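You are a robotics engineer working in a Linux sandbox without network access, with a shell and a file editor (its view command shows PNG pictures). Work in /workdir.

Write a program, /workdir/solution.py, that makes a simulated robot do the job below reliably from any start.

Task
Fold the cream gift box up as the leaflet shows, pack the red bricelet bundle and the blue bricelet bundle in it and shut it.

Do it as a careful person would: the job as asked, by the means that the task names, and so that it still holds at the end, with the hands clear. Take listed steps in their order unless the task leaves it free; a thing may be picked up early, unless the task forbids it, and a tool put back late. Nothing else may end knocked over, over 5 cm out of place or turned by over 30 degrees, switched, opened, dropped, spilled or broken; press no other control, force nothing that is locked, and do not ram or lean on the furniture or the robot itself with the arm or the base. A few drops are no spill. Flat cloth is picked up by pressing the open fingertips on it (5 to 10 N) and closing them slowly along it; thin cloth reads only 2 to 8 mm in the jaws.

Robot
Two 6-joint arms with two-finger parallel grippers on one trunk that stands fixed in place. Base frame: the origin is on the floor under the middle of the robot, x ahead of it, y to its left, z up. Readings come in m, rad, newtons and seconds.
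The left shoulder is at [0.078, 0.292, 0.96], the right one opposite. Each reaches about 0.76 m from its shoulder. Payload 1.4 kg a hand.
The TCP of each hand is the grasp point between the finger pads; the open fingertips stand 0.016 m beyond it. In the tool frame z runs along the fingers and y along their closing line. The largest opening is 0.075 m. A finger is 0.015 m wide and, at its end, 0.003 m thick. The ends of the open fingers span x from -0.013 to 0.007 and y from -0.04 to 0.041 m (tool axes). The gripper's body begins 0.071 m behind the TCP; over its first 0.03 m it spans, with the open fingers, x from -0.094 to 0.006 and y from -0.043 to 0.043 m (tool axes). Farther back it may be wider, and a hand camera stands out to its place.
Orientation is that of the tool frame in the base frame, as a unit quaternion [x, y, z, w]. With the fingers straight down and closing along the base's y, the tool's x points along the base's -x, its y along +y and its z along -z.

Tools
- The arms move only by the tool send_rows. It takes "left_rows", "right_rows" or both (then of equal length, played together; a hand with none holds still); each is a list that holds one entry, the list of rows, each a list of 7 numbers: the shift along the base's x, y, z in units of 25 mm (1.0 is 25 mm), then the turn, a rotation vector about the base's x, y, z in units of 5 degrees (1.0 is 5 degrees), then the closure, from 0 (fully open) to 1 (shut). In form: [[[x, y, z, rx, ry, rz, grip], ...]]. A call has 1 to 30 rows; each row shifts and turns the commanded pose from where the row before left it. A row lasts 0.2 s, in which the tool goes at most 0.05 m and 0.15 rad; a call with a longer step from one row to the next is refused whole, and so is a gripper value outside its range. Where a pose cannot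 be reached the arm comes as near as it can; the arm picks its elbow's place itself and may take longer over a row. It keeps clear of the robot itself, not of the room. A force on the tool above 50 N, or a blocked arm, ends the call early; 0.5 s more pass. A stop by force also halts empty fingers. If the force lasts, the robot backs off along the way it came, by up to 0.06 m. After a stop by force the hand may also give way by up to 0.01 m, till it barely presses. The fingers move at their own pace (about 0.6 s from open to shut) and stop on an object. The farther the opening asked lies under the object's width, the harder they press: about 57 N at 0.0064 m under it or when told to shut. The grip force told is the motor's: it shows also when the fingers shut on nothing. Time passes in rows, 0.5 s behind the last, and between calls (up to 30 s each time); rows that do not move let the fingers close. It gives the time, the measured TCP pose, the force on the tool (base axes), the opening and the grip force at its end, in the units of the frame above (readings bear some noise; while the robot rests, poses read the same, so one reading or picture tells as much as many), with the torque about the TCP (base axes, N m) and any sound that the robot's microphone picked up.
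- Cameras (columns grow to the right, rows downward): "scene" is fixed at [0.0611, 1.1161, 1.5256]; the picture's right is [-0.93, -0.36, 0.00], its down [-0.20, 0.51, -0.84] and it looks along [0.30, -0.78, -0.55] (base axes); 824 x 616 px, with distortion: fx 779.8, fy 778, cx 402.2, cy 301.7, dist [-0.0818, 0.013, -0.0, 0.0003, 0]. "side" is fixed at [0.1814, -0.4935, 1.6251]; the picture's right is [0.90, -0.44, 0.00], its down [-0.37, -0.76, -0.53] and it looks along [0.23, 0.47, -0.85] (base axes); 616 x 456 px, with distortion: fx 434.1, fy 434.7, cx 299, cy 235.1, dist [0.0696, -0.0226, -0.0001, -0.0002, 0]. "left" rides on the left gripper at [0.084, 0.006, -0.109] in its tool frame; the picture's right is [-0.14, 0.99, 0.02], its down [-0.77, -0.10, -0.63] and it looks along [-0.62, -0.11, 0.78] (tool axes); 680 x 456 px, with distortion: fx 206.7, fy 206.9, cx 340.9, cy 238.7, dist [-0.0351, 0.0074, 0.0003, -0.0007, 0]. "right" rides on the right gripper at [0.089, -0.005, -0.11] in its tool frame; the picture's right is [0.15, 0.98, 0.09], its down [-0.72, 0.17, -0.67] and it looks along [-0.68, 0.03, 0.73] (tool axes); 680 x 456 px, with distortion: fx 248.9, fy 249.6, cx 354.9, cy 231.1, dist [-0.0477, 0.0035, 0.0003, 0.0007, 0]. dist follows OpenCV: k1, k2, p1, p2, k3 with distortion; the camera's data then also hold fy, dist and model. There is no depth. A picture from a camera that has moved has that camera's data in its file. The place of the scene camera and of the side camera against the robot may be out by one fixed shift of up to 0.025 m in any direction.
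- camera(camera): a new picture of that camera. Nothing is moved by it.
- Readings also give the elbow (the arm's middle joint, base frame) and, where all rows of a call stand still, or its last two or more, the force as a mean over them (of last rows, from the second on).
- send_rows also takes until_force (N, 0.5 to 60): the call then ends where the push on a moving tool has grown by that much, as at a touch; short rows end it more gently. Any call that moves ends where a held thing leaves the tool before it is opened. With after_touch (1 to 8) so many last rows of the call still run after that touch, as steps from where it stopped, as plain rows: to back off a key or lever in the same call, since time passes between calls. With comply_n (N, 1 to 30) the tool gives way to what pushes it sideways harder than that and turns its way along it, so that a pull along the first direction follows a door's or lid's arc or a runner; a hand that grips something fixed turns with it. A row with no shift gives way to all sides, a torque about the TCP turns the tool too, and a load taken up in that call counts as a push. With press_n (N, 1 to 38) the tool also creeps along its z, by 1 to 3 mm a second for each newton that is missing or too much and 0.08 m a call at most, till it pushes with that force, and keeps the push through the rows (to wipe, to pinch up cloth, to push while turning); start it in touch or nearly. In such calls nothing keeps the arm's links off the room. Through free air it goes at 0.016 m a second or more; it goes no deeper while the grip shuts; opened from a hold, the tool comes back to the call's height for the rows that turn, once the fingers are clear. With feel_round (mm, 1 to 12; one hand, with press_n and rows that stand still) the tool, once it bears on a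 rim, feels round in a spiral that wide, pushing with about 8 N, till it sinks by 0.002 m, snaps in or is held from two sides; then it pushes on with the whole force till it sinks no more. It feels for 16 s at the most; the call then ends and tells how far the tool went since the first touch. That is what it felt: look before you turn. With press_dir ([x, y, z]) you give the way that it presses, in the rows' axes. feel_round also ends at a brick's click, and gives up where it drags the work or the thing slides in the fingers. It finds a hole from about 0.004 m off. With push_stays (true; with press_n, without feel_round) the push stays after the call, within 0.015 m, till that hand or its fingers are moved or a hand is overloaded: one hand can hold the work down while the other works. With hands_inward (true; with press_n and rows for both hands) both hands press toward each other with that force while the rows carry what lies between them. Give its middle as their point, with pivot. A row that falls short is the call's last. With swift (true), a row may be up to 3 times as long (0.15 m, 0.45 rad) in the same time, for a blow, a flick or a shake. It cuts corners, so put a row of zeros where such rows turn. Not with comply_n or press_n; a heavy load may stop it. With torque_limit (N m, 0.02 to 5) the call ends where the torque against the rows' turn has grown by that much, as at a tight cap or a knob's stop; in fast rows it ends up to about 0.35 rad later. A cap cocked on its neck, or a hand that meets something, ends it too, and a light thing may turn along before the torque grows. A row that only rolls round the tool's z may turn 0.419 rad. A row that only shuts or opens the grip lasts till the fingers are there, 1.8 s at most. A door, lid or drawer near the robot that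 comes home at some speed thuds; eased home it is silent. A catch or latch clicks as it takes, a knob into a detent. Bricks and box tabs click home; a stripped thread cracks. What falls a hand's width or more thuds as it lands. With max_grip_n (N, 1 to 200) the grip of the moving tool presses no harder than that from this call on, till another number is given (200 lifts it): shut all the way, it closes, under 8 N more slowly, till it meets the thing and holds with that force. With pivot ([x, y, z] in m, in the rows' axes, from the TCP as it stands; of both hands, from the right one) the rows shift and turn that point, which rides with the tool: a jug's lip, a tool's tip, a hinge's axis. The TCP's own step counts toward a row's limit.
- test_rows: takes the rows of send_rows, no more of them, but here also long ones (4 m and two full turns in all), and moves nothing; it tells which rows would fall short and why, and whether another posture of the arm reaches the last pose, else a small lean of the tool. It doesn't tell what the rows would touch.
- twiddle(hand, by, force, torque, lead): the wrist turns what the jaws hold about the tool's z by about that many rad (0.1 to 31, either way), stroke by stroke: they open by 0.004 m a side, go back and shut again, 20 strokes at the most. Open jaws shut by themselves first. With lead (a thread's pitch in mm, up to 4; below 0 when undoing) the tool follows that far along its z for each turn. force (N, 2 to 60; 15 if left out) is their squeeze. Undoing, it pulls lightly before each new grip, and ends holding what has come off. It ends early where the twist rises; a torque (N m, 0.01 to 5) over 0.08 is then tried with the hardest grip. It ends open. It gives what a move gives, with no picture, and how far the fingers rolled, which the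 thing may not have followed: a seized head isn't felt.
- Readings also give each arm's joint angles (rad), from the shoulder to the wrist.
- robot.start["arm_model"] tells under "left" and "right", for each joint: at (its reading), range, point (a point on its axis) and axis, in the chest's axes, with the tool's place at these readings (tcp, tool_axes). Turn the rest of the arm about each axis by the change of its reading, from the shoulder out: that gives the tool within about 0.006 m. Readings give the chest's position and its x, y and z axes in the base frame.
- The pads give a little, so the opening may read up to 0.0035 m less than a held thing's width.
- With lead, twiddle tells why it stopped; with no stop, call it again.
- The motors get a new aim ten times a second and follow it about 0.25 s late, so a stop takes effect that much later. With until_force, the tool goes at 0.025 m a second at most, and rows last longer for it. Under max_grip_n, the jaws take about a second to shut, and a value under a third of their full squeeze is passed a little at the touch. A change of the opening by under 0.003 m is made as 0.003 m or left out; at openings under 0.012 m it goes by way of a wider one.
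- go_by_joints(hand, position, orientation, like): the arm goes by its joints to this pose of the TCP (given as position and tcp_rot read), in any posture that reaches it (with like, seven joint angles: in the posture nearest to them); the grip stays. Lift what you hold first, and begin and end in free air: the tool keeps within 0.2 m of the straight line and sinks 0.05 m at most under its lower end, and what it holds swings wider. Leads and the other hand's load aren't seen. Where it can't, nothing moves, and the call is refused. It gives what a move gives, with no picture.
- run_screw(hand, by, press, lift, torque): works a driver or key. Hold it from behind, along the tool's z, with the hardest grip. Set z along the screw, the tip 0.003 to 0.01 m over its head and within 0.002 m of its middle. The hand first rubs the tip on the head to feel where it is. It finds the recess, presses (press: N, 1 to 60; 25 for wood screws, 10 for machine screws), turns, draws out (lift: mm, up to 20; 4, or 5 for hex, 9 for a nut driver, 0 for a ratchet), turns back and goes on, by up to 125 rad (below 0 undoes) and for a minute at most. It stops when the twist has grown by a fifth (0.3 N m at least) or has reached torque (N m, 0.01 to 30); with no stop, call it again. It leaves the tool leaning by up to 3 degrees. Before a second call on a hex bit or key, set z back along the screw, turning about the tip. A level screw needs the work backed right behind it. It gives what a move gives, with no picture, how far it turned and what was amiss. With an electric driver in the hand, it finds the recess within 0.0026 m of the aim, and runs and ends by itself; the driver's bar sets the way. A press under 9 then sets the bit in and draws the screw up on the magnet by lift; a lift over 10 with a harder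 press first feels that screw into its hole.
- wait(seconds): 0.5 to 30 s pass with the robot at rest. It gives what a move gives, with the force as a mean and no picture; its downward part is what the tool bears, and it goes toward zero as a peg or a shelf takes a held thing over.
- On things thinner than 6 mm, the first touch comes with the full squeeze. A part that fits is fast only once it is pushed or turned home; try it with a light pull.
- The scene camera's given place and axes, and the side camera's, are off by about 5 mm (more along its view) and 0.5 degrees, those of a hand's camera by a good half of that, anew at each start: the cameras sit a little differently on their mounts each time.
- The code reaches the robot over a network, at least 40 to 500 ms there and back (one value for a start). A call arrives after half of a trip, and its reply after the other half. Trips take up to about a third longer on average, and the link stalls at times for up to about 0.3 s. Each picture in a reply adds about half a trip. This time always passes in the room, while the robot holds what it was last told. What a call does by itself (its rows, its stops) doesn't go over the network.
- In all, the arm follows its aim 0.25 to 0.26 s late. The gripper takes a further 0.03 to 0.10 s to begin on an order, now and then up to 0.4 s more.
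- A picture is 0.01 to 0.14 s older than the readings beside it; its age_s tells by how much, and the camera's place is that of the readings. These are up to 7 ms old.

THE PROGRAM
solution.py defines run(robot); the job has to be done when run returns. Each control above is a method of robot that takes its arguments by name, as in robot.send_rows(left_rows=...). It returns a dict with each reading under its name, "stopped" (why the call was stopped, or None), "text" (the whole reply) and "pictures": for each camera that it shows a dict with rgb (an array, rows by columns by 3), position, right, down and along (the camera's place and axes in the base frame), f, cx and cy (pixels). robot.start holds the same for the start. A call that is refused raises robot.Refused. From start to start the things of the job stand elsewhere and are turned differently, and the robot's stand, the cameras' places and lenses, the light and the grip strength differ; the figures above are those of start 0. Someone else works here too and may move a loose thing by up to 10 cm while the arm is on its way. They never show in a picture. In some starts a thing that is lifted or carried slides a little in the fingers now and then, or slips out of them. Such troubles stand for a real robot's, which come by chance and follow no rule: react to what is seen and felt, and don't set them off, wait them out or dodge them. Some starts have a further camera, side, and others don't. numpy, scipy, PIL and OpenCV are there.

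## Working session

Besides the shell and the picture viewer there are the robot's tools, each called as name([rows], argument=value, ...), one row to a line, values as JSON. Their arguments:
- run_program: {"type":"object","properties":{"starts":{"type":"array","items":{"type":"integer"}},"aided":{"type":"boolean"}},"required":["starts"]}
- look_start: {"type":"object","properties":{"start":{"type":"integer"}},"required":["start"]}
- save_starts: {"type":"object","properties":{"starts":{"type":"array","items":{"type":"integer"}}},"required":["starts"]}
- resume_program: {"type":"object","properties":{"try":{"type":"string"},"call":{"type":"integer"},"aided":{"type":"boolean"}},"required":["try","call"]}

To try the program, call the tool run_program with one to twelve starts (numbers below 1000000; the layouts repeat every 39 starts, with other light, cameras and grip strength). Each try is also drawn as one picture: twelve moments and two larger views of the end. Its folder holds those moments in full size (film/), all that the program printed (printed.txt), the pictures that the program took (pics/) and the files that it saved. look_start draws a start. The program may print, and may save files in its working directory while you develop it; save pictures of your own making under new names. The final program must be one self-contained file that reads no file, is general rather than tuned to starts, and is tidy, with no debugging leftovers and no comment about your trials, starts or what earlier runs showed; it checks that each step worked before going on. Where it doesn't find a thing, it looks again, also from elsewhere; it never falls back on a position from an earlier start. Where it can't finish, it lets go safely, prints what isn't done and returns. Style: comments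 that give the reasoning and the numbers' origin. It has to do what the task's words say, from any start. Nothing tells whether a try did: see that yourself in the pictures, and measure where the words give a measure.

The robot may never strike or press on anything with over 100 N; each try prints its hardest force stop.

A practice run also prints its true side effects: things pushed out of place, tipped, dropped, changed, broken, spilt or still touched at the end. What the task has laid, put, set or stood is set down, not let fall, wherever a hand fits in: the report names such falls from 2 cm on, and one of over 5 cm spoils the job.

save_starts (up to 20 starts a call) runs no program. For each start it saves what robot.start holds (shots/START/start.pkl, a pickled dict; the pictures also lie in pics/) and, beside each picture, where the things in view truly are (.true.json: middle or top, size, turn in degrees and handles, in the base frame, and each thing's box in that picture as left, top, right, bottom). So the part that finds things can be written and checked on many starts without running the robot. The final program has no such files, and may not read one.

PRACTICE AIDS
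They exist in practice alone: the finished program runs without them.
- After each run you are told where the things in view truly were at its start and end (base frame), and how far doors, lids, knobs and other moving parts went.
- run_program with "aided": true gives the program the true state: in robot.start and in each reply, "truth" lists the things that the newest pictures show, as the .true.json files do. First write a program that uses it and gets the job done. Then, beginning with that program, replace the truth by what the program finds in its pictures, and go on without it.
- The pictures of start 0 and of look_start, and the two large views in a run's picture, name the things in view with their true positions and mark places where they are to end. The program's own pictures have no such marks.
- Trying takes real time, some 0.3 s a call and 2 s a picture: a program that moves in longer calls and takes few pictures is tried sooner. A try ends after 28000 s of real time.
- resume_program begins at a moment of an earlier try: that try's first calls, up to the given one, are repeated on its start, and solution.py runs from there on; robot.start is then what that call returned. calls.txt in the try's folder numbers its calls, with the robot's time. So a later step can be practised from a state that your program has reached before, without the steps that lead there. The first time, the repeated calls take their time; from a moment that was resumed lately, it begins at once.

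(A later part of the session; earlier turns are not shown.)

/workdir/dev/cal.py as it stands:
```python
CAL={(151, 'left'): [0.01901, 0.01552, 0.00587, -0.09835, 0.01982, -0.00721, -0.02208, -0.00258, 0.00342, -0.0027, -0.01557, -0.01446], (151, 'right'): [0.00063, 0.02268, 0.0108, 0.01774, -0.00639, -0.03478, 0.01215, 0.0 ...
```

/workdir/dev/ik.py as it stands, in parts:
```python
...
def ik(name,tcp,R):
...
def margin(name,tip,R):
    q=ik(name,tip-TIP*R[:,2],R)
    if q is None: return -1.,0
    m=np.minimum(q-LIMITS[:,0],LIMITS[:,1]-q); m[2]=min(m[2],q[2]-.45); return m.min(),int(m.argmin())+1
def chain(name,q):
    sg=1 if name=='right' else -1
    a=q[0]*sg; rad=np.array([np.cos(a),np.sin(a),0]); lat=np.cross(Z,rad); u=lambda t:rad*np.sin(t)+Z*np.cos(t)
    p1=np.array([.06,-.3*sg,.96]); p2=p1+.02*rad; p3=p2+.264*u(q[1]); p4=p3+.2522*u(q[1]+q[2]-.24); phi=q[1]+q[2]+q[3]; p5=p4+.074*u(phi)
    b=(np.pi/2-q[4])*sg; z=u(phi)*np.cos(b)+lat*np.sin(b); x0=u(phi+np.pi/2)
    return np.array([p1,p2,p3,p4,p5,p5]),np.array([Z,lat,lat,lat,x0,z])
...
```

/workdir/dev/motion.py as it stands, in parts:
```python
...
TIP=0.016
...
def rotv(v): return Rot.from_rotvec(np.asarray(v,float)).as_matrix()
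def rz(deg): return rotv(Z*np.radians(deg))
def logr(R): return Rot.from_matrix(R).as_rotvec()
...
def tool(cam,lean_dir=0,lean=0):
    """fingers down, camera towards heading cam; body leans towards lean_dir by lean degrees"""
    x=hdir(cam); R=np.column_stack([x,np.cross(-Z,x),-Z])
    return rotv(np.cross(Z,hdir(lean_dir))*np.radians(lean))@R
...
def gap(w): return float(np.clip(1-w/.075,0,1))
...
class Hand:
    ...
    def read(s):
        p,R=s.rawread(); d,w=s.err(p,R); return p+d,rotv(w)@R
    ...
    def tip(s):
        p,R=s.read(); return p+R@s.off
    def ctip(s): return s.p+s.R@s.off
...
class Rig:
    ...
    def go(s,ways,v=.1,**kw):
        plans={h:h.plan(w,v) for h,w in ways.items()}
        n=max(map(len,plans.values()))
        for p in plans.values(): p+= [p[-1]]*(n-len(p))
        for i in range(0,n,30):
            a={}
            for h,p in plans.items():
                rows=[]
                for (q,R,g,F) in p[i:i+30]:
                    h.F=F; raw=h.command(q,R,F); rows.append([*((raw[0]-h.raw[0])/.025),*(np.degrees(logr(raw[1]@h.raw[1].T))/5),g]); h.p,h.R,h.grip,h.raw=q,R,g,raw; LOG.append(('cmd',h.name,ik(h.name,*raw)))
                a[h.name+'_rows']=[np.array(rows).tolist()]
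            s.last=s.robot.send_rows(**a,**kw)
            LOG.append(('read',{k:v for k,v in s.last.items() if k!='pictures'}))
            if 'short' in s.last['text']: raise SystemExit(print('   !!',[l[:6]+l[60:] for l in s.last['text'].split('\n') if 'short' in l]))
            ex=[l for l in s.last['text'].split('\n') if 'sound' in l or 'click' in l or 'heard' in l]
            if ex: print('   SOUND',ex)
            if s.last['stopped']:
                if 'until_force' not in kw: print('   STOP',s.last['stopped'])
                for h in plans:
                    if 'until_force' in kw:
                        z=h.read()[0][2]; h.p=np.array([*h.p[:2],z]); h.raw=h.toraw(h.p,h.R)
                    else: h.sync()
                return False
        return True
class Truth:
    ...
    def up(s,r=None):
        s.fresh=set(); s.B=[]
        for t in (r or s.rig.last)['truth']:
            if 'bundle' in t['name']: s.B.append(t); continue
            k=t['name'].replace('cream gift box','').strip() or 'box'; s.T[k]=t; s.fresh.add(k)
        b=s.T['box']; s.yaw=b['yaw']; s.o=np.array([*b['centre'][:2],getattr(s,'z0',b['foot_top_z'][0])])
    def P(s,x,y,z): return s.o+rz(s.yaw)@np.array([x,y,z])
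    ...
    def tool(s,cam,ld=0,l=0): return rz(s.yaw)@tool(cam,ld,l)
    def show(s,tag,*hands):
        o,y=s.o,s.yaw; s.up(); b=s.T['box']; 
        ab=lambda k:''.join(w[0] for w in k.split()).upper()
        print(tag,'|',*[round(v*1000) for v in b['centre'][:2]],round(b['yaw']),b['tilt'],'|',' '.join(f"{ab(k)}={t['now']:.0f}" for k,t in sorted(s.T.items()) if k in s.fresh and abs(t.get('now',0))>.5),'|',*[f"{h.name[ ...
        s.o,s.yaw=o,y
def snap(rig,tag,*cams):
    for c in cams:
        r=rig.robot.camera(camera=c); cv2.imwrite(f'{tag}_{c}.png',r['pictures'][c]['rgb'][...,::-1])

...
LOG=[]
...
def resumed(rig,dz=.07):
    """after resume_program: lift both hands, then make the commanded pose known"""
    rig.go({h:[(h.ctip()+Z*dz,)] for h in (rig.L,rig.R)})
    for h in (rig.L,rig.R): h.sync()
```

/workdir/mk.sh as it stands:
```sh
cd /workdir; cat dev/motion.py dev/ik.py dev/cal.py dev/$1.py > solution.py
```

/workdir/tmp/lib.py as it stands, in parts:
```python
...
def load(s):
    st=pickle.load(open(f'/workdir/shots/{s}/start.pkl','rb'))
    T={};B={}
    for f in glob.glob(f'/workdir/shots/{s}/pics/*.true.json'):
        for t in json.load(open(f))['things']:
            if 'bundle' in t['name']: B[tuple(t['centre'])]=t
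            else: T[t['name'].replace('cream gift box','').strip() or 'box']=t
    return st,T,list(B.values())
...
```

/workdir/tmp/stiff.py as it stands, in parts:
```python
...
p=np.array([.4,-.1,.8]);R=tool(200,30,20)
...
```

resume_program(try="020_start9", call=34, aided=true)

```text
start 9: the program ran to its end; ended at 231 s after 21 calls; force stops 0; side effects: gift box left side is still touched; picture: runs/022_start9/film.png
truly, at the start (base frame, m): cream gift box middle [0.405, -0.016, 0.738], turned 6.0 degrees; bricelet bundle middle [0.553, -0.382, 0.749], turned -113.0 degrees; cream gift box inside top [0.405, -0.015, 0.739], turned 6.0 degrees; bricelet bundle middle [0.401, 0.48, 0.749], turned -152.0 degrees; cream gift box lid middle [0.384, 0.196, 0.738], turned to 0.0 degrees (shut 90.0, open 0.0); cream gift box left lid wing middle [0.293, 0.191, 0.738], turned to 0.0 degrees (shut 90.0, open 0.0); cream gift box back wall middle [0.394, 0.093, 0.738], turned to -0.0 degrees (shut 90.0, open 0.0); cream gift box left back ear middle [0.294, 0.082, 0.738], turned to 0.0 degrees (shut 90.0, open 0.0); cream gift box lid flap middle [0.375, 0.296, 0.738], turned to 0.0 degrees (shut 90.0, open 0.0); cream gift box right lid wing middle [0.475, 0.209, 0.738], turned to 0.0 degrees (shut 90.0, open 0.0); cream gift box right back ear middle [0.495, 0.102, 0.738], turned to 0.0 degrees (shut 90.0, open 0.0); cream gift box left side middle [0.304, -0.026, 0.738], turned to -0.0 degrees (shut 90.0, open 0.0); cream gift box right side middle [0.506, -0.007, 0.738], turned to -0.0 degrees (shut 90.0, open 0.0); cream gift box front wall middle [0.416, -0.125, 0.738], turned to -0.0 degrees (shut 90.0, open 0.0); cream gift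 box left front ear middle [0.315, -0.134, 0.738], turned to -0.0 degrees (shut 90.0, open 0.0); cream gift box inner wall middle [0.421, -0.182, 0.738], turned to -0.0 degrees (shut 90.0, open 0.0)
truly, at the end (base frame, m): cream gift box middle [0.491, 0.013, 0.739], turned 10.0 degrees; bricelet bundle middle [0.553, -0.382, 0.749], turned -113.0 degrees; cream gift box inside top [0.491, 0.014, 0.74], turned 10.0 degrees; bricelet bundle middle [0.401, 0.48, 0.749], turned -152.0 degrees; cream gift box left side middle [0.407, -0.001, 0.763], turned to 68.1 degrees (shut 90.0, open 0.0); cream gift box left front ear middle [0.425, -0.108, 0.763], turned to 0.0 degrees (shut 90.0, open 0.0); cream gift box left back ear middle [0.389, 0.106, 0.763], turned to 0.0 degrees (shut 90.0, open 0.0); cream gift box front wall middle [0.509, -0.095, 0.738], turned to 0.1 degrees (shut 90.0, open 0.0); cream gift box back wall middle [0.473, 0.121, 0.739], turned to -0.4 degrees (shut 90.0, open 0.0); cream gift box wall top middle [0.514, -0.124, 0.738], turned to 0.0 degrees (shut 90.0, open 0.0); cream gift box inner wall middle [0.519, -0.152, 0.738], turned to 0.0 degrees (shut 90.0, open 0.0); cream gift box right side middle [0.591, 0.03, 0.738], turned to 0.2 degrees (shut 90.0, open 0.0); cream gift box lid flap middle [0.439, 0.322, 0.738], turned to 0.0 degrees (shut 90.0, open 0.0); cream gift box right front ear middle [0.609, -0.077, 0.738], turned to 0.2 degrees (shut 90.0, open 0.0); cream gift box left lid wing middle [0.365, 0.212, 0.739], turned to 0.0 degrees (shut 90.0, open 0.0); cream gift box right back ear middle [0.573, 0.137, 0.738], turned to 0.0 degrees (shut 90.0, open 0.0)
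truly, parts that move: cream gift box lid turns from 90 (shut) to 0 (open) degrees: 0 at the start, -0.1 to 0 on the way, -0 at the end; cream gift box left lid wing turns from 90 (shut) to 0 (open) degrees: 0 at the start, 0 to 0 on the way, 0 at the end; cream gift box back wall turns from 90 (shut) to 0 (open) degrees: -0 at the start, -0.6 to -0 on the way, -0.4 at the end; cream gift box left back ear turns from 90 (shut) to 0 (open) degrees: 0 at the start, 0 to 0 on the way, 0 at the end; cream gift box lid flap turns from 90 (shut) to 0 (open) degrees: 0 at the start, 0 to 0 on the way, 0 at the end; cream gift box right lid wing turns from 90 (shut) to 0 (open) degrees: 0 at the start, 0 to 0 on the way, 0 at the end; cream gift box right back ear turns from 90 (shut) to 0 (open) degrees: 0 at the start, 0 to 0 on the way, 0 at the end; cream gift box left side turns from 90 (shut) to 0 (open) degrees: -0 at the start, -0 to 105.9 on the way, 68.1 at the end
pinch | 417 5 6 0 | LS=68 | r -88,7,26 F-1,0,1 w2/36
lean 90 | 415 5 7 0 | LS=86 | r -80,6,26 F-3,-1,4 w2/35
  rel after 0s | 413 3 6 0 | LS=56 |
pinch | 428 7 7 0 | BW=-1 LS=68 | r -85,6,23 F0,2,0 w2/36
lean 90 | 425 5 7 0 | LS=87 | r -79,5,21 F-4,-1,3 w2/37
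  rel after 5s | 422 1 6 0 | LS=56 |
pinch | 446 8 7 0 | LS=67 | r -89,7,28 F-1,-1,2 w2/38
lean 90 | 445 8 7 0 | LS=85 | r -81,6,28 F-3,-1,5 w2/38
  rel after 20s | 443 7 7 0 | LS=55 |
pinch | 456 10 7 0 | LS=69 | r -85,5,22 F-3,-1,1 w2/36
lean 110 | 456 10 8 0 | LS=106 | r -72,5,20 F-7,-2,2 w2/35
  rel after 0s | 459 7 8 0 | LS=56 |
pinch | 473 11 8 0 | LS=69 | r -86,4,23 F-2,-2,2 w2/40
lean 110 | 472 10 9 0 | LS=106 | r -71,5,20 F-4,-1,2 w2/39
  rel after 5s | 474 7 9 0 | LS=57 |
pinch | 491 13 10 0 | LS=68 | r -86,6,24 F1,1,0 w2/59
LIMIT right 4 [ 0.408 -0.004  0.768]
```

```bash
cd /workdir
cat > dev/e8.py <<'E'
def main(robot):
    rig=Rig(robot); L,R=rig.L,rig.R; T=Truth(rig); W,D,H=T.W,T.D,T.H; resumed(rig); T.up()
    hp=T.P(.07,0.02,0); Rt=T.tool(-90,-110,28)
    pol=lambda r,a:T.P(-W/2-r*np.cos(np.radians(a)),0,r*np.sin(np.radians(a)))
    rig.go({L:[(hp+Z*.03,T.tool(150,95,32),1),(hp-Z*.002,),(None,None,None,-20*Z)],R:[(pol(H+.03,50),Rt,1),(pol(H+.015,15),),(pol(H-.005,20),)]})
    a0=35
    for a1 in (110,130,150,170,185):
        rig.go({R:[(pol(.03,a),None,None,min(4,(a-a0)/10)*(pol(1,a+90)-pol(0,0))) for a in range(a0,a1+1,5)]},v=.05); T.show(f'arc {a1}',R)
        rig.go({R:[(pol(.03,a),None,None,0) for a in range(a1,a0-1,-15)]+[(pol(.035,a0),)]},v=.05); T.show(f'   rel')
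E
sh mk.sh e8
```

```text
(no output)
```

resume_program(try="020_start9", call=34, aided=true)

```text
start 9: the program ran to its end; ended at 177 s after 13 calls; force stops 0; side effects: gift box is still touched; gift box left side is still touched; picture: runs/023_start9/film.png
truly, at the start (base frame, m): cream gift box middle [0.405, -0.016, 0.738], turned 6.0 degrees; bricelet bundle middle [0.553, -0.382, 0.749], turned -113.0 degrees; cream gift box inside top [0.405, -0.015, 0.739], turned 6.0 degrees; bricelet bundle middle [0.401, 0.48, 0.749], turned -152.0 degrees; cream gift box lid middle [0.384, 0.196, 0.738], turned to 0.0 degrees (shut 90.0, open 0.0); cream gift box left lid wing middle [0.293, 0.191, 0.738], turned to 0.0 degrees (shut 90.0, open 0.0); cream gift box back wall middle [0.394, 0.093, 0.738], turned to -0.0 degrees (shut 90.0, open 0.0); cream gift box left back ear middle [0.294, 0.082, 0.738], turned to 0.0 degrees (shut 90.0, open 0.0); cream gift box lid flap middle [0.375, 0.296, 0.738], turned to 0.0 degrees (shut 90.0, open 0.0); cream gift box right lid wing middle [0.475, 0.209, 0.738], turned to 0.0 degrees (shut 90.0, open 0.0); cream gift box right back ear middle [0.495, 0.102, 0.738], turned to 0.0 degrees (shut 90.0, open 0.0); cream gift box left side middle [0.304, -0.026, 0.738], turned to -0.0 degrees (shut 90.0, open 0.0); cream gift box right side middle [0.506, -0.007, 0.738], turned to -0.0 degrees (shut 90.0, open 0.0); cream gift box front wall middle [0.416, -0.125, 0.738], turned to -0.0 degrees (shut 90.0, open 0.0); cream gift box left front ear middle [0.315, -0.134, 0.738], turned to -0.0 degrees (shut 90.0, open 0.0); cream gift box inner wall middle [0.421, -0.182, 0.738], turned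 to -0.0 degrees (shut 90.0, open 0.0)
truly, at the end (base frame, m): cream gift box middle [0.396, -0.002, 0.738], turned 5.0 degrees; bricelet bundle middle [0.553, -0.382, 0.749], turned -113.0 degrees; cream gift box inside top [0.396, -0.001, 0.739], turned 5.0 degrees; bricelet bundle middle [0.401, 0.48, 0.749], turned -152.0 degrees; cream gift box left side middle [0.308, -0.011, 0.76], turned to 60.9 degrees (shut 90.0, open 0.0); cream gift box right side middle [0.497, 0.007, 0.738], turned to 0.1 degrees (shut 90.0, open 0.0); cream gift box right back ear middle [0.486, 0.116, 0.738], turned to 0.0 degrees (shut 90.0, open 0.0); cream gift box back wall middle [0.386, 0.107, 0.738], turned to 0.0 degrees (shut 90.0, open 0.0); cream gift box left front ear middle [0.314, -0.118, 0.758], turned to -8.1 degrees (shut 90.0, open 0.0); cream gift box left back ear middle [0.294, 0.097, 0.758], turned to -7.8 degrees (shut 90.0, open 0.0); cream gift box front wall middle [0.406, -0.112, 0.738], turned to -0.0 degrees (shut 90.0, open 0.0); cream gift box right front ear middle [0.507, -0.101, 0.738], turned to 0.0 degrees (shut 90.0, open 0.0); cream gift box wall top middle [0.409, -0.14, 0.738], turned to -0.0 degrees (shut 90.0, open 0.0); cream gift box right lid wing middle [0.466, 0.222, 0.738], turned to 0.0 degrees (shut 90.0, open 0.0); cream gift box inner wall middle [0.411, -0.169, 0.738], turned to -0.0 degrees (shut 90.0, open 0.0); cream gift box lid middle [0.376, 0.21, 0.738], turned to -0.0 degrees (shut 90.0, open 0.0)
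truly, parts that move: cream gift box lid turns from 90 (shut) to 0 (open) degrees: 0 at the start, -0.1 to 0 on the way, -0 at the end; cream gift box left lid wing turns from 90 (shut) to 0 (open) degrees: 0 at the start, 0 to 0 on the way, 0 at the end; cream gift box back wall turns from 90 (shut) to 0 (open) degrees: -0 at the start, -0 to -0 on the way, 0 at the end; cream gift box left back ear turns from 90 (shut) to 0 (open) degrees: 0 at the start, -24.1 to 0 on the way, -7.8 at the end; cream gift box lid flap turns from 90 (shut) to 0 (open) degrees: 0 at the start, 0 to 0 on the way, 0 at the end; cream gift box right lid wing turns from 90 (shut) to 0 (open) degrees: 0 at the start, 0 to 0 on the way, 0 at the end; cream gift box right back ear turns from 90 (shut) to 0 (open) degrees: 0 at the start, 0 to 0 on the way, 0 at the end; cream gift box left side turns from 90 (shut) to 0 (open) degrees: -0 at the start, -0 to 145.6 on the way, 60.9 at the end
arc 110 | 395 -2 6 0 | LS=120 | r -57,4,38 F-7,-2,2 w0/45
   rel | 395 -2 6 0 | LS=65 |
arc 130 | 395 -2 6 0 | LS=134 | r -50,5,32 F-4,1,2 w0/45
   rel | 395 -2 6 0 | LS=71 |
arc 150 | 395 -2 5 0 | LBE=-8 LFE=-8 LS=139 | r -44,5,31 F-7,-2,8 w0/45
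   rel | 395 -2 5 0 | LBE=-1 LFE=-1 LS=77 |
arc 170 | 396 -2 5 0 | LBE=-24 LFE=-24 LS=146 | r -40,7,28 F-6,-5,13 w0/45
   rel | 396 -2 5 0 | LBE=-10 LFE=-10 LS=82 |
arc 185 | 396 -2 5 0 | LBE=-10 LFE=-10 LS=82 | r -49,-6,3 F-4,-3,6 w0/45
   rel | 396 -2 5 0 | LBE=-8 LFE=-8 LS=61 |
```

```bash
cd /workdir
cat > dev/ops.py <<'E'
def sn(a): return np.sin(np.radians(a))
def cs(a): return np.cos(np.radians(a))
def leaned(cam,*leans):
    """leans: (direction vector, degrees)"""
    v=sum((np.asarray(d)*a for d,a in leans),np.zeros(3)); return rotv(np.cross(Z,v)*np.pi/180)@tool(cam)
def head(v): return np.degrees(np.arctan2(v[1],v[0]))
class Ops:
    def __init__(s,robot):
        s.rig=rig=Rig(robot); s.L,s.R=rig.L,rig.R; s.T=Truth(rig); s.go=rig.go
    def axes(s): return rz(s.T.yaw)[:,0],rz(s.T.yaw)[:,1]
    def side(s,h): return s.axes()[1]*(1 if h is s.L else -1)
    def over(s,h,p,R,g,zc=.08):
        t=h.ctip(); z=s.T.z0+zc
        return [([*t[:2],max(z,min(t[2],z+.05))],None,None,0),([*p[:2],z],R,g),(p,)]
    def lift(s,*hs,zc=.08):
        s.go({h:[(h.tip(),None,None,0,3),([*h.tip()[:2],s.T.z0+zc],)] for h in hs})
    def holdR(s,h): sd=s.side(h); ex=s.axes()[0]; return leaned(head(-ex*.87+sd*.5),(sd,30))
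    def hold(s,h,p,N=14,R=None):
        h.off=np.array([0,0,TIP])
        s.go({h:s.over(h,p+Z*.015,s.holdR(h) if R is None else R,1)},v=.15)
        s.go({h:[(p-Z*.002,),(None,None,None,-N*Z)]},v=.03)
    def park(s,h):
        s.go({h:s.over(h,np.array([.36,.4*(1 if h is s.L else -1),s.T.z0+.12]),tool(180,180,10),1,.12)},v=.2)
    def drag(s,o,yaw):
        T,L,R=s.T,s.L,s.R; T.up(); pts={R:np.array([0,-.02,-.002]),L:np.array([0,.22,-.002])}
        for h in pts: s.hold(h,T.P(*pts[h]),5)
        s.go({h:[(np.r_[o,T.z0]+rz(yaw)@pts[h],None,None,None,15)] for h in pts}); s.lift(L,R); T.show('drag'); T.up()
    def scoop(s,h,g,hinge,out,H,P=12,Ft=4,a1=80,N=22,sl=20,w=.05,cam=None):
        T=s.T; sd=s.side(h) if cam is None else cam; rad=lambda a:out*cs(a)+Z*sn(a)
        Rt=leaned(head(sd),(sd,sl)); Rt=rotv(np.cross(Z,out)*np.radians(8))@Rt
        h.off=np.array([0,np.sign(Rt[:,1]@out)*w/2,TIP]); p=hinge+out*(H+.008)
        s.go({h:s.over(h,p+Z*.005,Rt,gap(w))},v=.15); N0=g.F.copy()
        s.go({h:[(p-Z*.002,),(p-out*.008-Z*.002,None,None,-out*5-Z,6),(None,None,None,-out*P-Z*2,4)],g:[(None,None,None,-N*Z,8),(None,None,None,-N*Z+out*max(P-6,0),4)]},v=.02); T.show(f'push {P}',h)
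        c=h.tip(); c[2]=min(c[2],hinge[2]+.001)
        s.go({h:[(c+H*(rad(a)-rad(0)),None,None,-P*rad(a)+rad(a+90)*Ft*min(1.4,a/10),1) for a in range(2,a1+1,3)]}); T.show(f'  up {a1}',h)
        return N0
    def unscoop(s,h,g,out,N0):
        s.go({h:[(h.tip(),None,None,0),(h.tip()+out*.01+Z*.015,)],g:[(None,None,None,N0,7)]})
    def sweep(s,h,hinge,out,H,a1,r,lean,F=4):
        T=s.T; sd=s.side(h); rad=lambda a:out*cs(a)+Z*sn(a); h.off=np.array([0,0,TIP])
        Rt=lean
        s.go({h:[(hinge+rad(50)*(H+.025),Rt,1),(hinge+rad(12)*(H+.012),),(hinge+rad(18)*(H-.005),)]})
        s.go({h:[(hinge+rad(a)*r,None,None,min(F,(a-35)/10)*rad(a+90)) for a in range(35,a1+1,5)]},v=.05); T.show(f'  sweep {a1}',h)
    def wall(s,h,g,hinge,out,H,a1,r,ol):
        N0=s.scoop(h,g,hinge,out,H); s.unscoop(h,g,out,N0); sd=s.side(h)
        s.sweep(h,hinge,out,H,a1,r,leaned(head(sd),(sd,24),(out,ol)))
        s.go({h:[(hinge+Z*(H+.015)+out*.005,None,None,0)]},v=.05); s.T.show('  rel')
    def ear(s,h,sx,sy,a1=135):
        T=s.T; T.up(); ex,ey=s.axes(); z=T.H-.022; c=T.P(sx*(T.W/2+z*.25),sy*(T.D/2-.003),z)
        rad=lambda a:sy*ey*cs(a)-sx*ex*sn(a); sd=s.side(h); h.off=np.array([0,0,TIP])
        Rt=leaned(head(sd),(sd,22),(ex,-5*sx))
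        s.go({h:s.over(h,c+rad(0)*.035+sx*ex*.03,Rt,1)},v=.15)
        s.go({h:[(c+rad(a)*.033,None,None,min(1.5,a/20)*rad(a+90)) for a in range(0,a1+1,5)]},v=.05); T.show(f'ear {sx} {sy}',h)
        s.go({h:[(c+rad(a)*.033+Z*(a1-a)*.0006,None,None,0) for a in range(a1,60,-15)]},v=.05)
E
cat > dev/e9.py <<'E'
def main(robot):
    o=Ops(robot); L,R,T=o.L,o.R,o.T; W,D,H=T.W,T.D,T.H
    o.drag([.40,-.09],0); ex,ey=o.axes(); o.park(R)
    o.hold(L,T.P(.035,0,0)); o.wall(R,L,T.P(-W/2,0,0),-ex,H,140,.03,8)
    o.lift(L); o.park(R); T.up(); o.hold(L,T.P(-.02,0.01,0)); o.wall(R,L,T.P(W/2,0,0),ex,H,140,.03,0)
    o.lift(L); T.up(); o.hold(L,T.P(0,0.04,0),10)
    o.ear(R,1,-1); o.ear(R,-1,-1); o.lift(L); o.park(L); o.hold(R,T.P(0,-0.02,0),10)
    o.ear(L,1,1); o.ear(L,-1,1); o.lift(R); o.park(R); T.show('ears'); snap(o.rig,'a','left','right','scene')
E
cat > mk.sh <<'E'
cd /workdir; cat dev/motion.py dev/ik.py dev/cal.py dev/ops.py dev/$1.py > solution.py
E
sh mk.sh e9
```

```text
(no output)
```

run_program(starts=[9], aided=true)

```text
start 9: the program ran to its end; ended at 34 s after 12 calls; force stops 0; side effects: gift box is still touched; gift box left side is still touched; picture: runs/024_start9/film.png
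truly, at the start (base frame, m): cream gift box middle [0.405, -0.016, 0.738], turned 6.0 degrees; bricelet bundle middle [0.553, -0.382, 0.749], turned -113.0 degrees; cream gift box inside top [0.405, -0.015, 0.739], turned 6.0 degrees; bricelet bundle middle [0.401, 0.48, 0.749], turned -152.0 degrees; cream gift box lid middle [0.384, 0.196, 0.738], turned to 0.0 degrees (shut 90.0, open 0.0); cream gift box left lid wing middle [0.293, 0.191, 0.738], turned to 0.0 degrees (shut 90.0, open 0.0); cream gift box back wall middle [0.394, 0.093, 0.738], turned to -0.0 degrees (shut 90.0, open 0.0); cream gift box left back ear middle [0.294, 0.082, 0.738], turned to 0.0 degrees (shut 90.0, open 0.0); cream gift box lid flap middle [0.375, 0.296, 0.738], turned to 0.0 degrees (shut 90.0, open 0.0); cream gift box right lid wing middle [0.475, 0.209, 0.738], turned to 0.0 degrees (shut 90.0, open 0.0); cream gift box right back ear middle [0.495, 0.102, 0.738], turned to 0.0 degrees (shut 90.0, open 0.0); cream gift box left side middle [0.304, -0.026, 0.738], turned to -0.0 degrees (shut 90.0, open 0.0); cream gift box right side middle [0.506, -0.007, 0.738], turned to -0.0 degrees (shut 90.0, open 0.0); cream gift box front wall middle [0.416, -0.125, 0.738], turned to -0.0 degrees (shut 90.0, open 0.0); cream gift box left front ear middle [0.315, -0.134, 0.738], turned to -0.0 degrees (shut 90.0, open 0.0); cream gift box inner wall middle [0.421, -0.182, 0.738], turned to -0.0 degrees (shut 90.0, open 0.0)
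truly, at the end (base frame, m): cream gift box middle [0.405, -0.074, 0.738], turned 2.0 degrees; bricelet bundle middle [0.553, -0.382, 0.749], turned -113.0 degrees; cream gift box inside top [0.405, -0.072, 0.739], turned 2.0 degrees; bricelet bundle middle [0.401, 0.48, 0.749], turned -152.0 degrees; cream gift box left side middle [0.303, -0.077, 0.738], turned to -0.0 degrees (shut 90.0, open 0.0); cream gift box right side middle [0.506, -0.071, 0.738], turned to 0.0 degrees (shut 90.0, open 0.0); cream gift box left front ear middle [0.306, -0.185, 0.738], turned to 0.0 degrees (shut 90.0, open 0.0); cream gift box back wall middle [0.401, 0.036, 0.738], turned to 0.0 degrees (shut 90.0, open 0.0); cream gift box left back ear middle [0.3, 0.032, 0.738], turned to 0.0 degrees (shut 90.0, open 0.0); cream gift box right back ear middle [0.503, 0.038, 0.738], turned to 0.0 degrees (shut 90.0, open 0.0); cream gift box front wall middle [0.408, -0.183, 0.738], turned to 0.0 degrees (shut 90.0, open 0.0); cream gift box right front ear middle [0.509, -0.179, 0.738], turned to 0.0 degrees (shut 90.0, open 0.0); cream gift box wall top middle [0.409, -0.212, 0.738], turned to 0.0 degrees (shut 90.0, open 0.0); cream gift box inner wall middle [0.41, -0.24, 0.738], turned to 0.0 degrees (shut 90.0, open 0.0); cream gift box lid middle [0.398, 0.14, 0.738], turned to -0.0 degrees (shut 90.0, open 0.0); cream gift box right lid wing middle [0.49, 0.146, 0.738], turned to 0.0 degrees (shut 90.0, open 0.0)
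truly, parts that move: cream gift box lid turns from 90 (shut) to 0 (open) degrees: 0 at the start, 0 to 0 on the way, -0 at the end; cream gift box left lid wing turns from 90 (shut) to 0 (open) degrees: 0 at the start, 0 to 0 on the way, 0 at the end; cream gift box back wall turns from 90 (shut) to 0 (open) degrees: -0 at the start, -0 to -0 on the way, 0 at the end; cream gift box left back ear turns from 90 (shut) to 0 (open) degrees: 0 at the start, 0 to 0 on the way, 0 at the end; cream gift box lid flap turns from 90 (shut) to 0 (open) degrees: 0 at the start, 0 to 0 on the way, 0 at the end; cream gift box right lid wing turns from 90 (shut) to 0 (open) degrees: 0 at the start, 0 to 0 on the way, 0 at the end; cream gift box right back ear turns from 90 (shut) to 0 (open) degrees: 0 at the start, 0 to 0 on the way, 0 at the end; cream gift box left side turns from 90 (shut) to 0 (open) degrees: -0 at the start, -0 to -0 on the way, -0 at the end
drag | 404 -74 2 0 |  |
push 12 | 405 -74 2 0 |  | r -122,-3,2 F-13,-1,9 w51/5
   !! ['right ow 1 (row 1: the arm would meet the other arm; short by 0.015 m and 0.035 rad)']
```

```bash
cd /workdir && sed -i 's/w=.05,cam/w=.04,cam/; s/P=12,Ft/P=11,Ft/; s/N=22,sl=20/N=25,sl=24/' dev/ops.py && sed -i 's/T.P(.035,0,0)/T.P(.045,.02,0)/; s/o.hold(L,T.P(-.02,0.01,0))/o.hold(L,T.P(-.035,0.02,0),R=leaned(head(ey),(ey,35)))/' dev/e9.py && sh mk.sh e9
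```

```text
(no output)
```

run_program(starts=[9], aided=true)

```text
start 9: the program ran to its end; ended at 71 s after 22 calls; force stops 0; side effects: gift box is still touched; gift box right side is still touched; picture: runs/025_start9/film.png
truly, at the start (base frame, m): cream gift box middle [0.405, -0.016, 0.738], turned 6.0 degrees; bricelet bundle middle [0.553, -0.382, 0.749], turned -113.0 degrees; cream gift box inside top [0.405, -0.015, 0.739], turned 6.0 degrees; bricelet bundle middle [0.401, 0.48, 0.749], turned -152.0 degrees; cream gift box lid middle [0.384, 0.196, 0.738], turned to 0.0 degrees (shut 90.0, open 0.0); cream gift box left lid wing middle [0.293, 0.191, 0.738], turned to 0.0 degrees (shut 90.0, open 0.0); cream gift box back wall middle [0.394, 0.093, 0.738], turned to -0.0 degrees (shut 90.0, open 0.0); cream gift box left back ear middle [0.294, 0.082, 0.738], turned to 0.0 degrees (shut 90.0, open 0.0); cream gift box lid flap middle [0.375, 0.296, 0.738], turned to 0.0 degrees (shut 90.0, open 0.0); cream gift box right lid wing middle [0.475, 0.209, 0.738], turned to 0.0 degrees (shut 90.0, open 0.0); cream gift box right back ear middle [0.495, 0.102, 0.738], turned to 0.0 degrees (shut 90.0, open 0.0); cream gift box left side middle [0.304, -0.026, 0.738], turned to -0.0 degrees (shut 90.0, open 0.0); cream gift box right side middle [0.506, -0.007, 0.738], turned to -0.0 degrees (shut 90.0, open 0.0); cream gift box front wall middle [0.416, -0.125, 0.738], turned to -0.0 degrees (shut 90.0, open 0.0); cream gift box left front ear middle [0.315, -0.134, 0.738], turned to -0.0 degrees (shut 90.0, open 0.0); cream gift box inner wall middle [0.421, -0.182, 0.738], turned to -0.0 degrees (shut 90.0, open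 0.0)
truly, at the end (base frame, m): cream gift box middle [0.408, -0.075, 0.738], turned 3.0 degrees; bricelet bundle middle [0.553, -0.382, 0.749], turned -113.0 degrees; cream gift box inside top [0.408, -0.073, 0.739], turned 3.0 degrees; bricelet bundle middle [0.401, 0.48, 0.749], turned -152.0 degrees; cream gift box right side middle [0.509, -0.07, 0.738], turned to -0.0 degrees (shut 90.0, open 0.0); cream gift box left side middle [0.323, -0.079, 0.762], turned to 68.9 degrees (shut 90.0, open 0.0); cream gift box back wall middle [0.403, 0.035, 0.738], turned to 0.0 degrees (shut 90.0, open 0.0); cream gift box left back ear middle [0.317, 0.03, 0.761], turned to -1.3 degrees (shut 90.0, open 0.0); cream gift box right front ear middle [0.514, -0.178, 0.738], turned to 0.1 degrees (shut 90.0, open 0.0); cream gift box right back ear middle [0.504, 0.039, 0.738], turned to 0.1 degrees (shut 90.0, open 0.0); cream gift box front wall middle [0.413, -0.184, 0.738], turned to 0.0 degrees (shut 90.0, open 0.0); cream gift box left front ear middle [0.328, -0.187, 0.761], turned to -1.3 degrees (shut 90.0, open 0.0); cream gift box wall top middle [0.415, -0.213, 0.738], turned to -0.0 degrees (shut 90.0, open 0.0); cream gift box lid middle [0.398, 0.139, 0.738], turned to -0.0 degrees (shut 90.0, open 0.0); cream gift box inner wall middle [0.416, -0.241, 0.738], turned to -0.0 degrees (shut 90.0, open 0.0); cream gift box left lid wing middle [0.306, 0.138, 0.738], turned to 0.0 degrees (shut 90.0, open 0.0)
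truly, parts that move: cream gift box lid turns from 90 (shut) to 0 (open) degrees: 0 at the start, -0.1 to 0 on the way, -0 at the end; cream gift box left lid wing turns from 90 (shut) to 0 (open) degrees: 0 at the start, 0 to 0 on the way, 0 at the end; cream gift box back wall turns from 90 (shut) to 0 (open) degrees: -0 at the start, -0 to -0 on the way, 0 at the end; cream gift box left back ear turns from 90 (shut) to 0 (open) degrees: 0 at the start, -1.5 to 0 on the way, -1.3 at the end; cream gift box lid flap turns from 90 (shut) to 0 (open) degrees: 0 at the start, 0 to 0 on the way, 0 at the end; cream gift box right lid wing turns from 90 (shut) to 0 (open) degrees: 0 at the start, 0 to 0 on the way, 0 at the end; cream gift box right back ear turns from 90 (shut) to 0 (open) degrees: 0 at the start, 0 to 0.1 on the way, 0.1 at the end; cream gift box left side turns from 90 (shut) to 0 (open) degrees: -0 at the start, -0 to 135.3 on the way, 68.9 at the end
drag | 404 -73 2 0 |  |
push 11 | 405 -73 2 0 |  | r -122,-4,2 F-14,-4,11 w41/5
  up 80 | 408 -74 3 0 | LS=109 | r -59,-3,50 F-6,-1,4 w40/1
  sweep 140 | 408 -74 3 0 | LBE=-2 LFE=-2 LS=135 | r -56,5,24 F-8,-3,8 w0/42
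  rel | 408 -74 3 0 | LBE=-1 LFE=-1 LS=69 |
   !! ['left hw 10 (row 10: the arm would meet the other arm; short by 0.005 m and 0.017 rad)']
```

```bash
cd /workdir
cat > dev/e10.py <<'E'
import re,pickle
def main(robot):
    rig=Rig(robot); L,R=rig.L,rig.R; rng=np.random.default_rng(0); out=[]
    def row(a,b,g): return [*((b[0]-a[0])/.025),*(np.degrees(logr(b[1]@a[1].T))/5),g]
    def ok(h,p,Rt): return margin(h.name,p+TIP*Rt[:,2],Rt)[0]>.03
    rig.go({h:[([.36,.4*sg,.86],tool(180,180,10))] for h,sg in((L,1),(R,-1))},v=.2)
    n=0
    for g in (1,0):
      rig.go({h:[(None,None,g,None,5)] for h in (L,R)})
      while n<(700 if g else 1000):
        body=n%5==0; A={};B={}; m=np.array([rng.uniform(.28,.52),rng.uniform(-.15,.15),rng.uniform(.75,.82)])
        for h,sg in((L,1),(R,-1)):
            Rt=tool(sg*rng.uniform(70,200),sg*rng.normal(100,50),rng.uniform(0,45))
            if body: A[h]=(np.array([.38,sg*rng.uniform(.0,.3) if h is R else .45,rng.uniform(.75,.85)]),Rt); B[h]=(A[h][0]-[.22*(h is R),0,0],Rt)
            else: p=m+rng.uniform(-1,1,3)*[.08,0,.015]; A[h]=(p+[0,sg*.16,0],Rt); B[h]=(p-[0,sg*.04,0],Rt)
        if not all(ok(h,*A[h]) and ok(h,*B[h]) for h in A): continue
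        n+=1
        try: r=robot.test_rows(**{h.name+'_rows':[np.array([row(h.raw,A[h],g),row(A[h],B[h],g)]).tolist()] for h in A})
        except robot.Refused as e: print(e); return
        out.append((g,body,{h.name:(A[h],B[h]) for h in A},r['text']))
        if n<3: print(r['text'])
    pickle.dump(out,open('col.pkl','wb'))
E
sh mk.sh e10
```

```text
(no output)
```

run_program(starts=[9], aided=true)

```text
start 9: the program ran to its end; ended at 104 s after 1003 calls; force stops 0; side effects: none; picture: runs/026_start9/film.png
truly, at the start (base frame, m): cream gift box middle [0.405, -0.016, 0.738], turned 6.0 degrees; bricelet bundle middle [0.553, -0.382, 0.749], turned -113.0 degrees; cream gift box inside top [0.405, -0.015, 0.739], turned 6.0 degrees; bricelet bundle middle [0.401, 0.48, 0.749], turned -152.0 degrees; cream gift box lid middle [0.384, 0.196, 0.738], turned to 0.0 degrees (shut 90.0, open 0.0); cream gift box left lid wing middle [0.293, 0.191, 0.738], turned to 0.0 degrees (shut 90.0, open 0.0); cream gift box back wall middle [0.394, 0.093, 0.738], turned to -0.0 degrees (shut 90.0, open 0.0); cream gift box left back ear middle [0.294, 0.082, 0.738], turned to 0.0 degrees (shut 90.0, open 0.0); cream gift box lid flap middle [0.375, 0.296, 0.738], turned to 0.0 degrees (shut 90.0, open 0.0); cream gift box right lid wing middle [0.475, 0.209, 0.738], turned to 0.0 degrees (shut 90.0, open 0.0); cream gift box right back ear middle [0.495, 0.102, 0.738], turned to 0.0 degrees (shut 90.0, open 0.0); cream gift box left side middle [0.304, -0.026, 0.738], turned to -0.0 degrees (shut 90.0, open 0.0); cream gift box right side middle [0.506, -0.007, 0.738], turned to -0.0 degrees (shut 90.0, open 0.0); cream gift box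 front wall middle [0.416, -0.125, 0.738], turned to -0.0 degrees (shut 90.0, open 0.0); cream gift box left front ear middle [0.315, -0.134, 0.738], turned to -0.0 degrees (shut 90.0, open 0.0); cream gift box inner wall middle [0.421, -0.182, 0.738], turned to -0.0 degrees (shut 90.0, open 0.0)
truly, at the end (base frame, m): cream gift box middle [0.405, -0.016, 0.738], turned 6.0 degrees; bricelet bundle middle [0.553, -0.382, 0.749], turned -113.0 degrees; cream gift box inside top [0.405, -0.015, 0.739], turned 6.0 degrees; bricelet bundle middle [0.401, 0.48, 0.749], turned -152.0 degrees; cream gift box lid flap middle [0.375, 0.296, 0.738], turned to 0.0 degrees (shut 90.0, open 0.0); cream gift box lid middle [0.384, 0.196, 0.738], turned to 0.0 degrees (shut 90.0, open 0.0); cream gift box left lid wing middle [0.293, 0.191, 0.738], turned to 0.0 degrees (shut 90.0, open 0.0); cream gift box right lid wing middle [0.475, 0.209, 0.738], turned to 0.0 degrees (shut 90.0, open 0.0); cream gift box inner wall middle [0.421, -0.182, 0.738], turned to -0.0 degrees (shut 90.0, open 0.0); cream gift box wall top middle [0.419, -0.154, 0.738], turned to -0.0 degrees (shut 90.0, open 0.0); cream gift box left front ear middle [0.315, -0.134, 0.738], turned to -0.0 degrees (shut 90.0, open 0.0); cream gift box front wall middle [0.416, -0.125, 0.738], turned to -0.0 degrees (shut 90.0, open 0.0); cream gift box back wall middle [0.394, 0.093, 0.738], turned to -0.0 degrees (shut 90.0, open 0.0); cream gift box left back ear middle [0.294, 0.082, 0.738], turned to 0.0 degrees (shut 90.0, open 0.0); cream gift box right front ear middle [0.516, -0.114, 0.738], turned to -0.0 degrees (shut 90.0, open 0.0); cream gift box right back ear middle [0.495, 0.102, 0.738], turned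 to 0.0 degrees (shut 90.0, open 0.0)
truly, parts that move: cream gift box lid turns from 90 (shut) to 0 (open) degrees: 0 at the start, 0 to 0 on the way, 0 at the end; cream gift box left lid wing turns from 90 (shut) to 0 (open) degrees: 0 at the start, 0 to 0 on the way, 0 at the end; cream gift box back wall turns from 90 (shut) to 0 (open) degrees: -0 at the start, -0 to -0 on the way, -0 at the end; cream gift box left back ear turns from 90 (shut) to 0 (open) degrees: 0 at the start, 0 to 0 on the way, 0 at the end; cream gift box lid flap turns from 90 (shut) to 0 (open) degrees: 0 at the start, 0 to 0 on the way, 0 at the end; cream gift box right lid wing turns from 90 (shut) to 0 (open) degrees: 0 at the start, 0 to 0 on the way, 0 at the end; cream gift box right back ear turns from 90 (shut) to 0 (open) degrees: 0 at the start, 0 to 0 on the way, 0 at the end; cream gift box left side turns from 90 (shut) to 0 (open) degrees: -0 at the start, -0 to -0 on the way, -0 at the end
right hand would fall short: row 2 (row 2: the arm would meet the robot's body; short by 0.058 m and 0.0 rad; no clear posture reaches the last pose from here)
left hand would fall short: row 2 (row 2: the arm would meet the other arm; short by 0.011 m and 0.0 rad; another posture of the arm reaches the last pose)
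right hand would fall short: row 2 (row 2: the arm would meet the other arm; short by 0.012 m and 0.0 rad; another posture of the arm reaches the last pose)
```

```bash
cd /workdir && python3 - <<'E'
import pickle,re,collections,numpy as np
D=pickle.load(open('runs/026_start9/col.pkl','rb'))
c=collections.Counter(re.sub(r'(no clear|another post|a lean|with the tool)[^)]*','',re.sub(r'\d\.\d+','#',d[3])).replace(' hand would fall short','').replace('the arm would meet ','') for d in D)
for k,v in c.most_common(14): print(v,repr(k[:260]))
x=[list(map(float,re.findall(r'short by ([\d.]+) m',d[3]))) for d in D if not d[1] and 'row 1' not in d[3]]
print(x[:30])
E
```

```text
597 'left: row 2 (row 2: the other arm; short by # m and # rad; )\nright: row 2 (row 2: the other arm; short by # m and # rad; )'
202 "right: row 2 (row 2: the robot's body; short by # m and # rad; )"
134 'every row is in reach'
25 "right: row 1, 2 (row 1: the robot's body; short by # m and # rad; )"
19 "left: row 1, 2 (row 1: the robot's body; short by # m and # rad; )"
10 'left: row 2 (row 2: the other arm; short by # m and # rad; )'
5 "left: row 1, 2 (row 1: the robot's body; short by # m and # rad; )\nright: row 1, 2 (row 1: the robot's body; short by # m and # rad; )"
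2 "left: row 1, 2 (row 1: the robot's body; short by # m and # rad; )\nright: row 2 (row 2: the other arm; short by # m and # rad; )"
2 "left: row 2 (row 2: the robot's body; short by # m and # rad; )"
2 "left: row 2 (row 2: the other arm; short by # m and # rad; )\nright: row 1, 2 (row 1: the robot's body; short by # m and # rad; )"
1 "left: row 2 (row 2: the robot's body; short by # m and # rad; )\nright: row 2 (row 2: the other arm; short by # m and # rad; )"
1 'right: row 2 (row 2: the other arm; short by # m and # rad; )'
[[0.011, 0.012], [0.13, 0.121], [0.043, 0.062], [0.067, 0.062], [0.036, 0.03], [0.2], [0.049, 0.041], [0.077, 0.076], [0.09, 0.088], [0.064, 0.064], [0.108, 0.089], [0.095, 0.087], [0.075, 0.061], [0.097, 0.086], [0.031, 0.031], [], [], [0.011, 0.011], [0.031, 0.031], [0.031, 0.031], [0.072, 0.062], [0.081, 0.075], [0.089, 0.09], [0.099, 0.088], [0.111, 0.111], [0.089, 0.088], [0.079, 0.075], [0.131, 0.13], [0.015, 0.01], [0.094, 0.088]]
```

```bash
cd /workdir && cat > tmp/col.py <<'E'
import pickle,re,numpy as np
from scipy.optimize import least_squares
exec(open('/workdir/dev/motion.py').read()); exec(open('/workdir/dev/ik.py').read())
np.set_printoptions(precision=0,suppress=True,linewidth=200)
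D=pickle.load(open('/workdir/runs/026_start9/col.pkl','rb'))
def frames(name,p,R):
    q=ik(name,p,R); P,A=chain(name,q); sg=1 if name=='right' else -1
    def fr(o,z,y): z=z/np.linalg.norm(z); return np.c_[np.cross(y,z),y,z,o]
    return np.array([fr(P[3],P[3]-P[2],A[1]),fr(P[4],P[4]-P[3],A[1]),np.c_[R,p]])
AA=[];BB=[];G=[];GB=[]
for g,body,ps,t in D:
    if 'row 1' in t: continue
    s=dict(re.findall(r'(left|right) hand would.*?short by ([\d.]+) m',t))
    def at(h):
        (a,R),(b,_)=ps[h]; return frames(h,b+(a-b)/np.linalg.norm(a-b)*float(s[h]),R)
    if body and list(s)==['right'] and 'body' in t: BB.append(at('right')); GB.append(g)
    if not body and len(s)==2 and 'body' not in t: AA.append([at('left'),at('right')]); G.append(g)
AA=np.array(AA);BB=np.array(BB);G=np.array(G);GB=np.array(GB)
# link, follows opening, a, b, ra, rb (mm)
C=[(0,0,(0,0,-250),(0,0,0),35,35),(1,0,(0,0,-74),(0,0,0),40,40),(1,0,(-40,0,0),(40,0,0),35,35),(2,0,(-44,0,-166),(-44,0,-90),35,35),(2,0,(-44,-30,-80),(-44,30,-80),35,35),
   (2,1,(0,0,12),(-20,10,-60),5,20),(2,-1,(0,0,12),(-20,-10,-60),5,20),(2,0,(85,0,-110),(100,0,-125),20,20),(2,0,(-44,0,-130),(90,0,-130),12,12)]
x0=np.array([[*c[2],*c[3],c[4],c[5]] for c in C],float); t=np.linspace(0,1,7)
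def balls(F,x,g):
    P=[];r=[]
    for c,v in zip(C,x/1000):
        q=v[:3]+t[:,None]*(v[3:6]-v[:3]); q=q[None]+np.array([0,.0375*c[1],0])*(1-g)[:,None,None]
        P.append(np.einsum('nij,nkj->nki',F[:,c[0],:,:3],q)+F[:,c[0],None,:,3]); r.append(v[6]+t*(v[7]-v[6]))
    return np.concatenate(P,1),np.concatenate(r)
def dist(x,arg=False):
    m=x[:-3].reshape(-1,8); a,r=balls(AA[:,0],m,G); b,_=balls(AA[:,1],m,G)
    d=(np.sqrt((a*a).sum(2)[:,:,None]+(b*b).sum(2)[:,None]-2*a@b.transpose(0,2,1))-r[:,None]-r).reshape(len(a),-1)
    p,_=balls(BB,m,GB); xe,z0,z1=x[-3:]/1000
    e=(np.hypot(np.maximum(p[...,0]-xe,0),np.maximum(0,np.maximum(z0-p[...,2],p[...,2]-z1)))-r)
    if arg: k=d.argmin(1); return k//len(r)//7,k%len(r)//7,e.argmin(1)//7
    return np.r_[d.min(1),e.min(1)]*1000
xi=np.r_[x0.ravel(),130,840,900]
r=least_squares(lambda x:np.r_[dist(x),(x-xi)*.1],xi,loss='soft_l1',f_scale=5,max_nfev=25,diff_step=None)
print(r.x[:-3].reshape(-1,8),r.x[-3:]); d=dist(r.x); print(np.percentile(d[:len(AA)],[1,5,25,75,95,99]),np.percentile(d[len(AA):],[1,5,25,75,95,99]))
import collections; a,b,e=dist(r.x,True); print(collections.Counter(tuple(sorted(map(int,k))) for k in zip(a,b)).most_common(12),collections.Counter(e.tolist()))
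np.save('/workdir/tmp/col.npy',r.x)
E
time python3 tmp/col.py
```

```text
[[  92.    9. -306.  -31.  -12.   -5.   32.   -3.]
 [  -1.   -2.  -70.  -32.   48.  -20.   42.  -14.]
 [ -81.    3.    2.   59.  -32.   41.   25.  -38.]
 [ -41.   43. -213.  -83.    5.  -74.   -1.    6.]
 [ -66.  -60. -107.  -86.   70. -103.    7.    3.]
 [  13.   18.   25.  -35.   45. -110.    1.    2.]
 [ -30.   12.   24.   -4.  -40.  -79.    5.    5.]
 [  57.  -22.  -96.  130.   -8. -164.    2.   -0.]
 [ -57.  -18. -132.  103.   27. -146.    7.   -1.]] [160. 832. 930.]
[-14.  -9.  -3.   3.  10.  16.] [-5. -5. -2. -0.  1.  3.]
[((2, 2), 139), ((1, 2), 121), ((4, 4), 64), ((3, 4), 50), ((6, 6), 26), ((2, 4), 25), ((4, 8), 23), ((2, 3), 22), ((5, 6), 17), ((4, 5), 14), ((3, 3), 12), ((2, 8), 12)] Counter({7: 100, 5: 42, 4: 25, 8: 21, 3: 5, 6: 5, 1: 1})
real	0m55.885s
user	0m50.206s
sys	0m6.524s
```

```bash
cd /workdir && sed -i 's/leaned(head(-ex\*.87+sd\*.5),(sd,30))/leaned(head(-ex+sd*.1),(sd,38),(-ex,8))/' dev/ops.py && sed -i 's/o.hold(L,T.P(-.035,0.02,0),R=leaned(head(ey),(ey,35)))/o.hold(L,T.P(-.04,0.025,0))/; s/T.P(W\/2,0,0)/T.P(W\/2,-.01,0)/' dev/e9.py && sed -i 's/Ft=4,a1=80/Ft=3,a1=80/' dev/ops.py && python3 - <<'E'
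s=open('/workdir/dev/motion.py').read()
s=s.replace("            LOG.append(('read',","            LOG.append(('state',s.last['time'],[{k:v for k,v in vars(h).items() if k!='rig'} for h in (s.L,s.R)]))\n            LOG.append(('read',")
s+='''
def restore(rig,run):
    import pickle
    st=[e for e in pickle.load(open(f'/workdir/runs/{run}/log.pkl','rb')) if e[0]=='state' and e[1]<=rig.last['time']+.01][-1]
    for h,d in zip((rig.L,rig.R),st[2]): vars(h).update(d)
'''
s=s.replace("print(tag,'|',","print(f\"{s.rig.last['time']:.0f}s\",tag,'|',")
open('/workdir/dev/motion.py','w').write(s)
E
sh mk.sh e9
```

```text
(no output)
```

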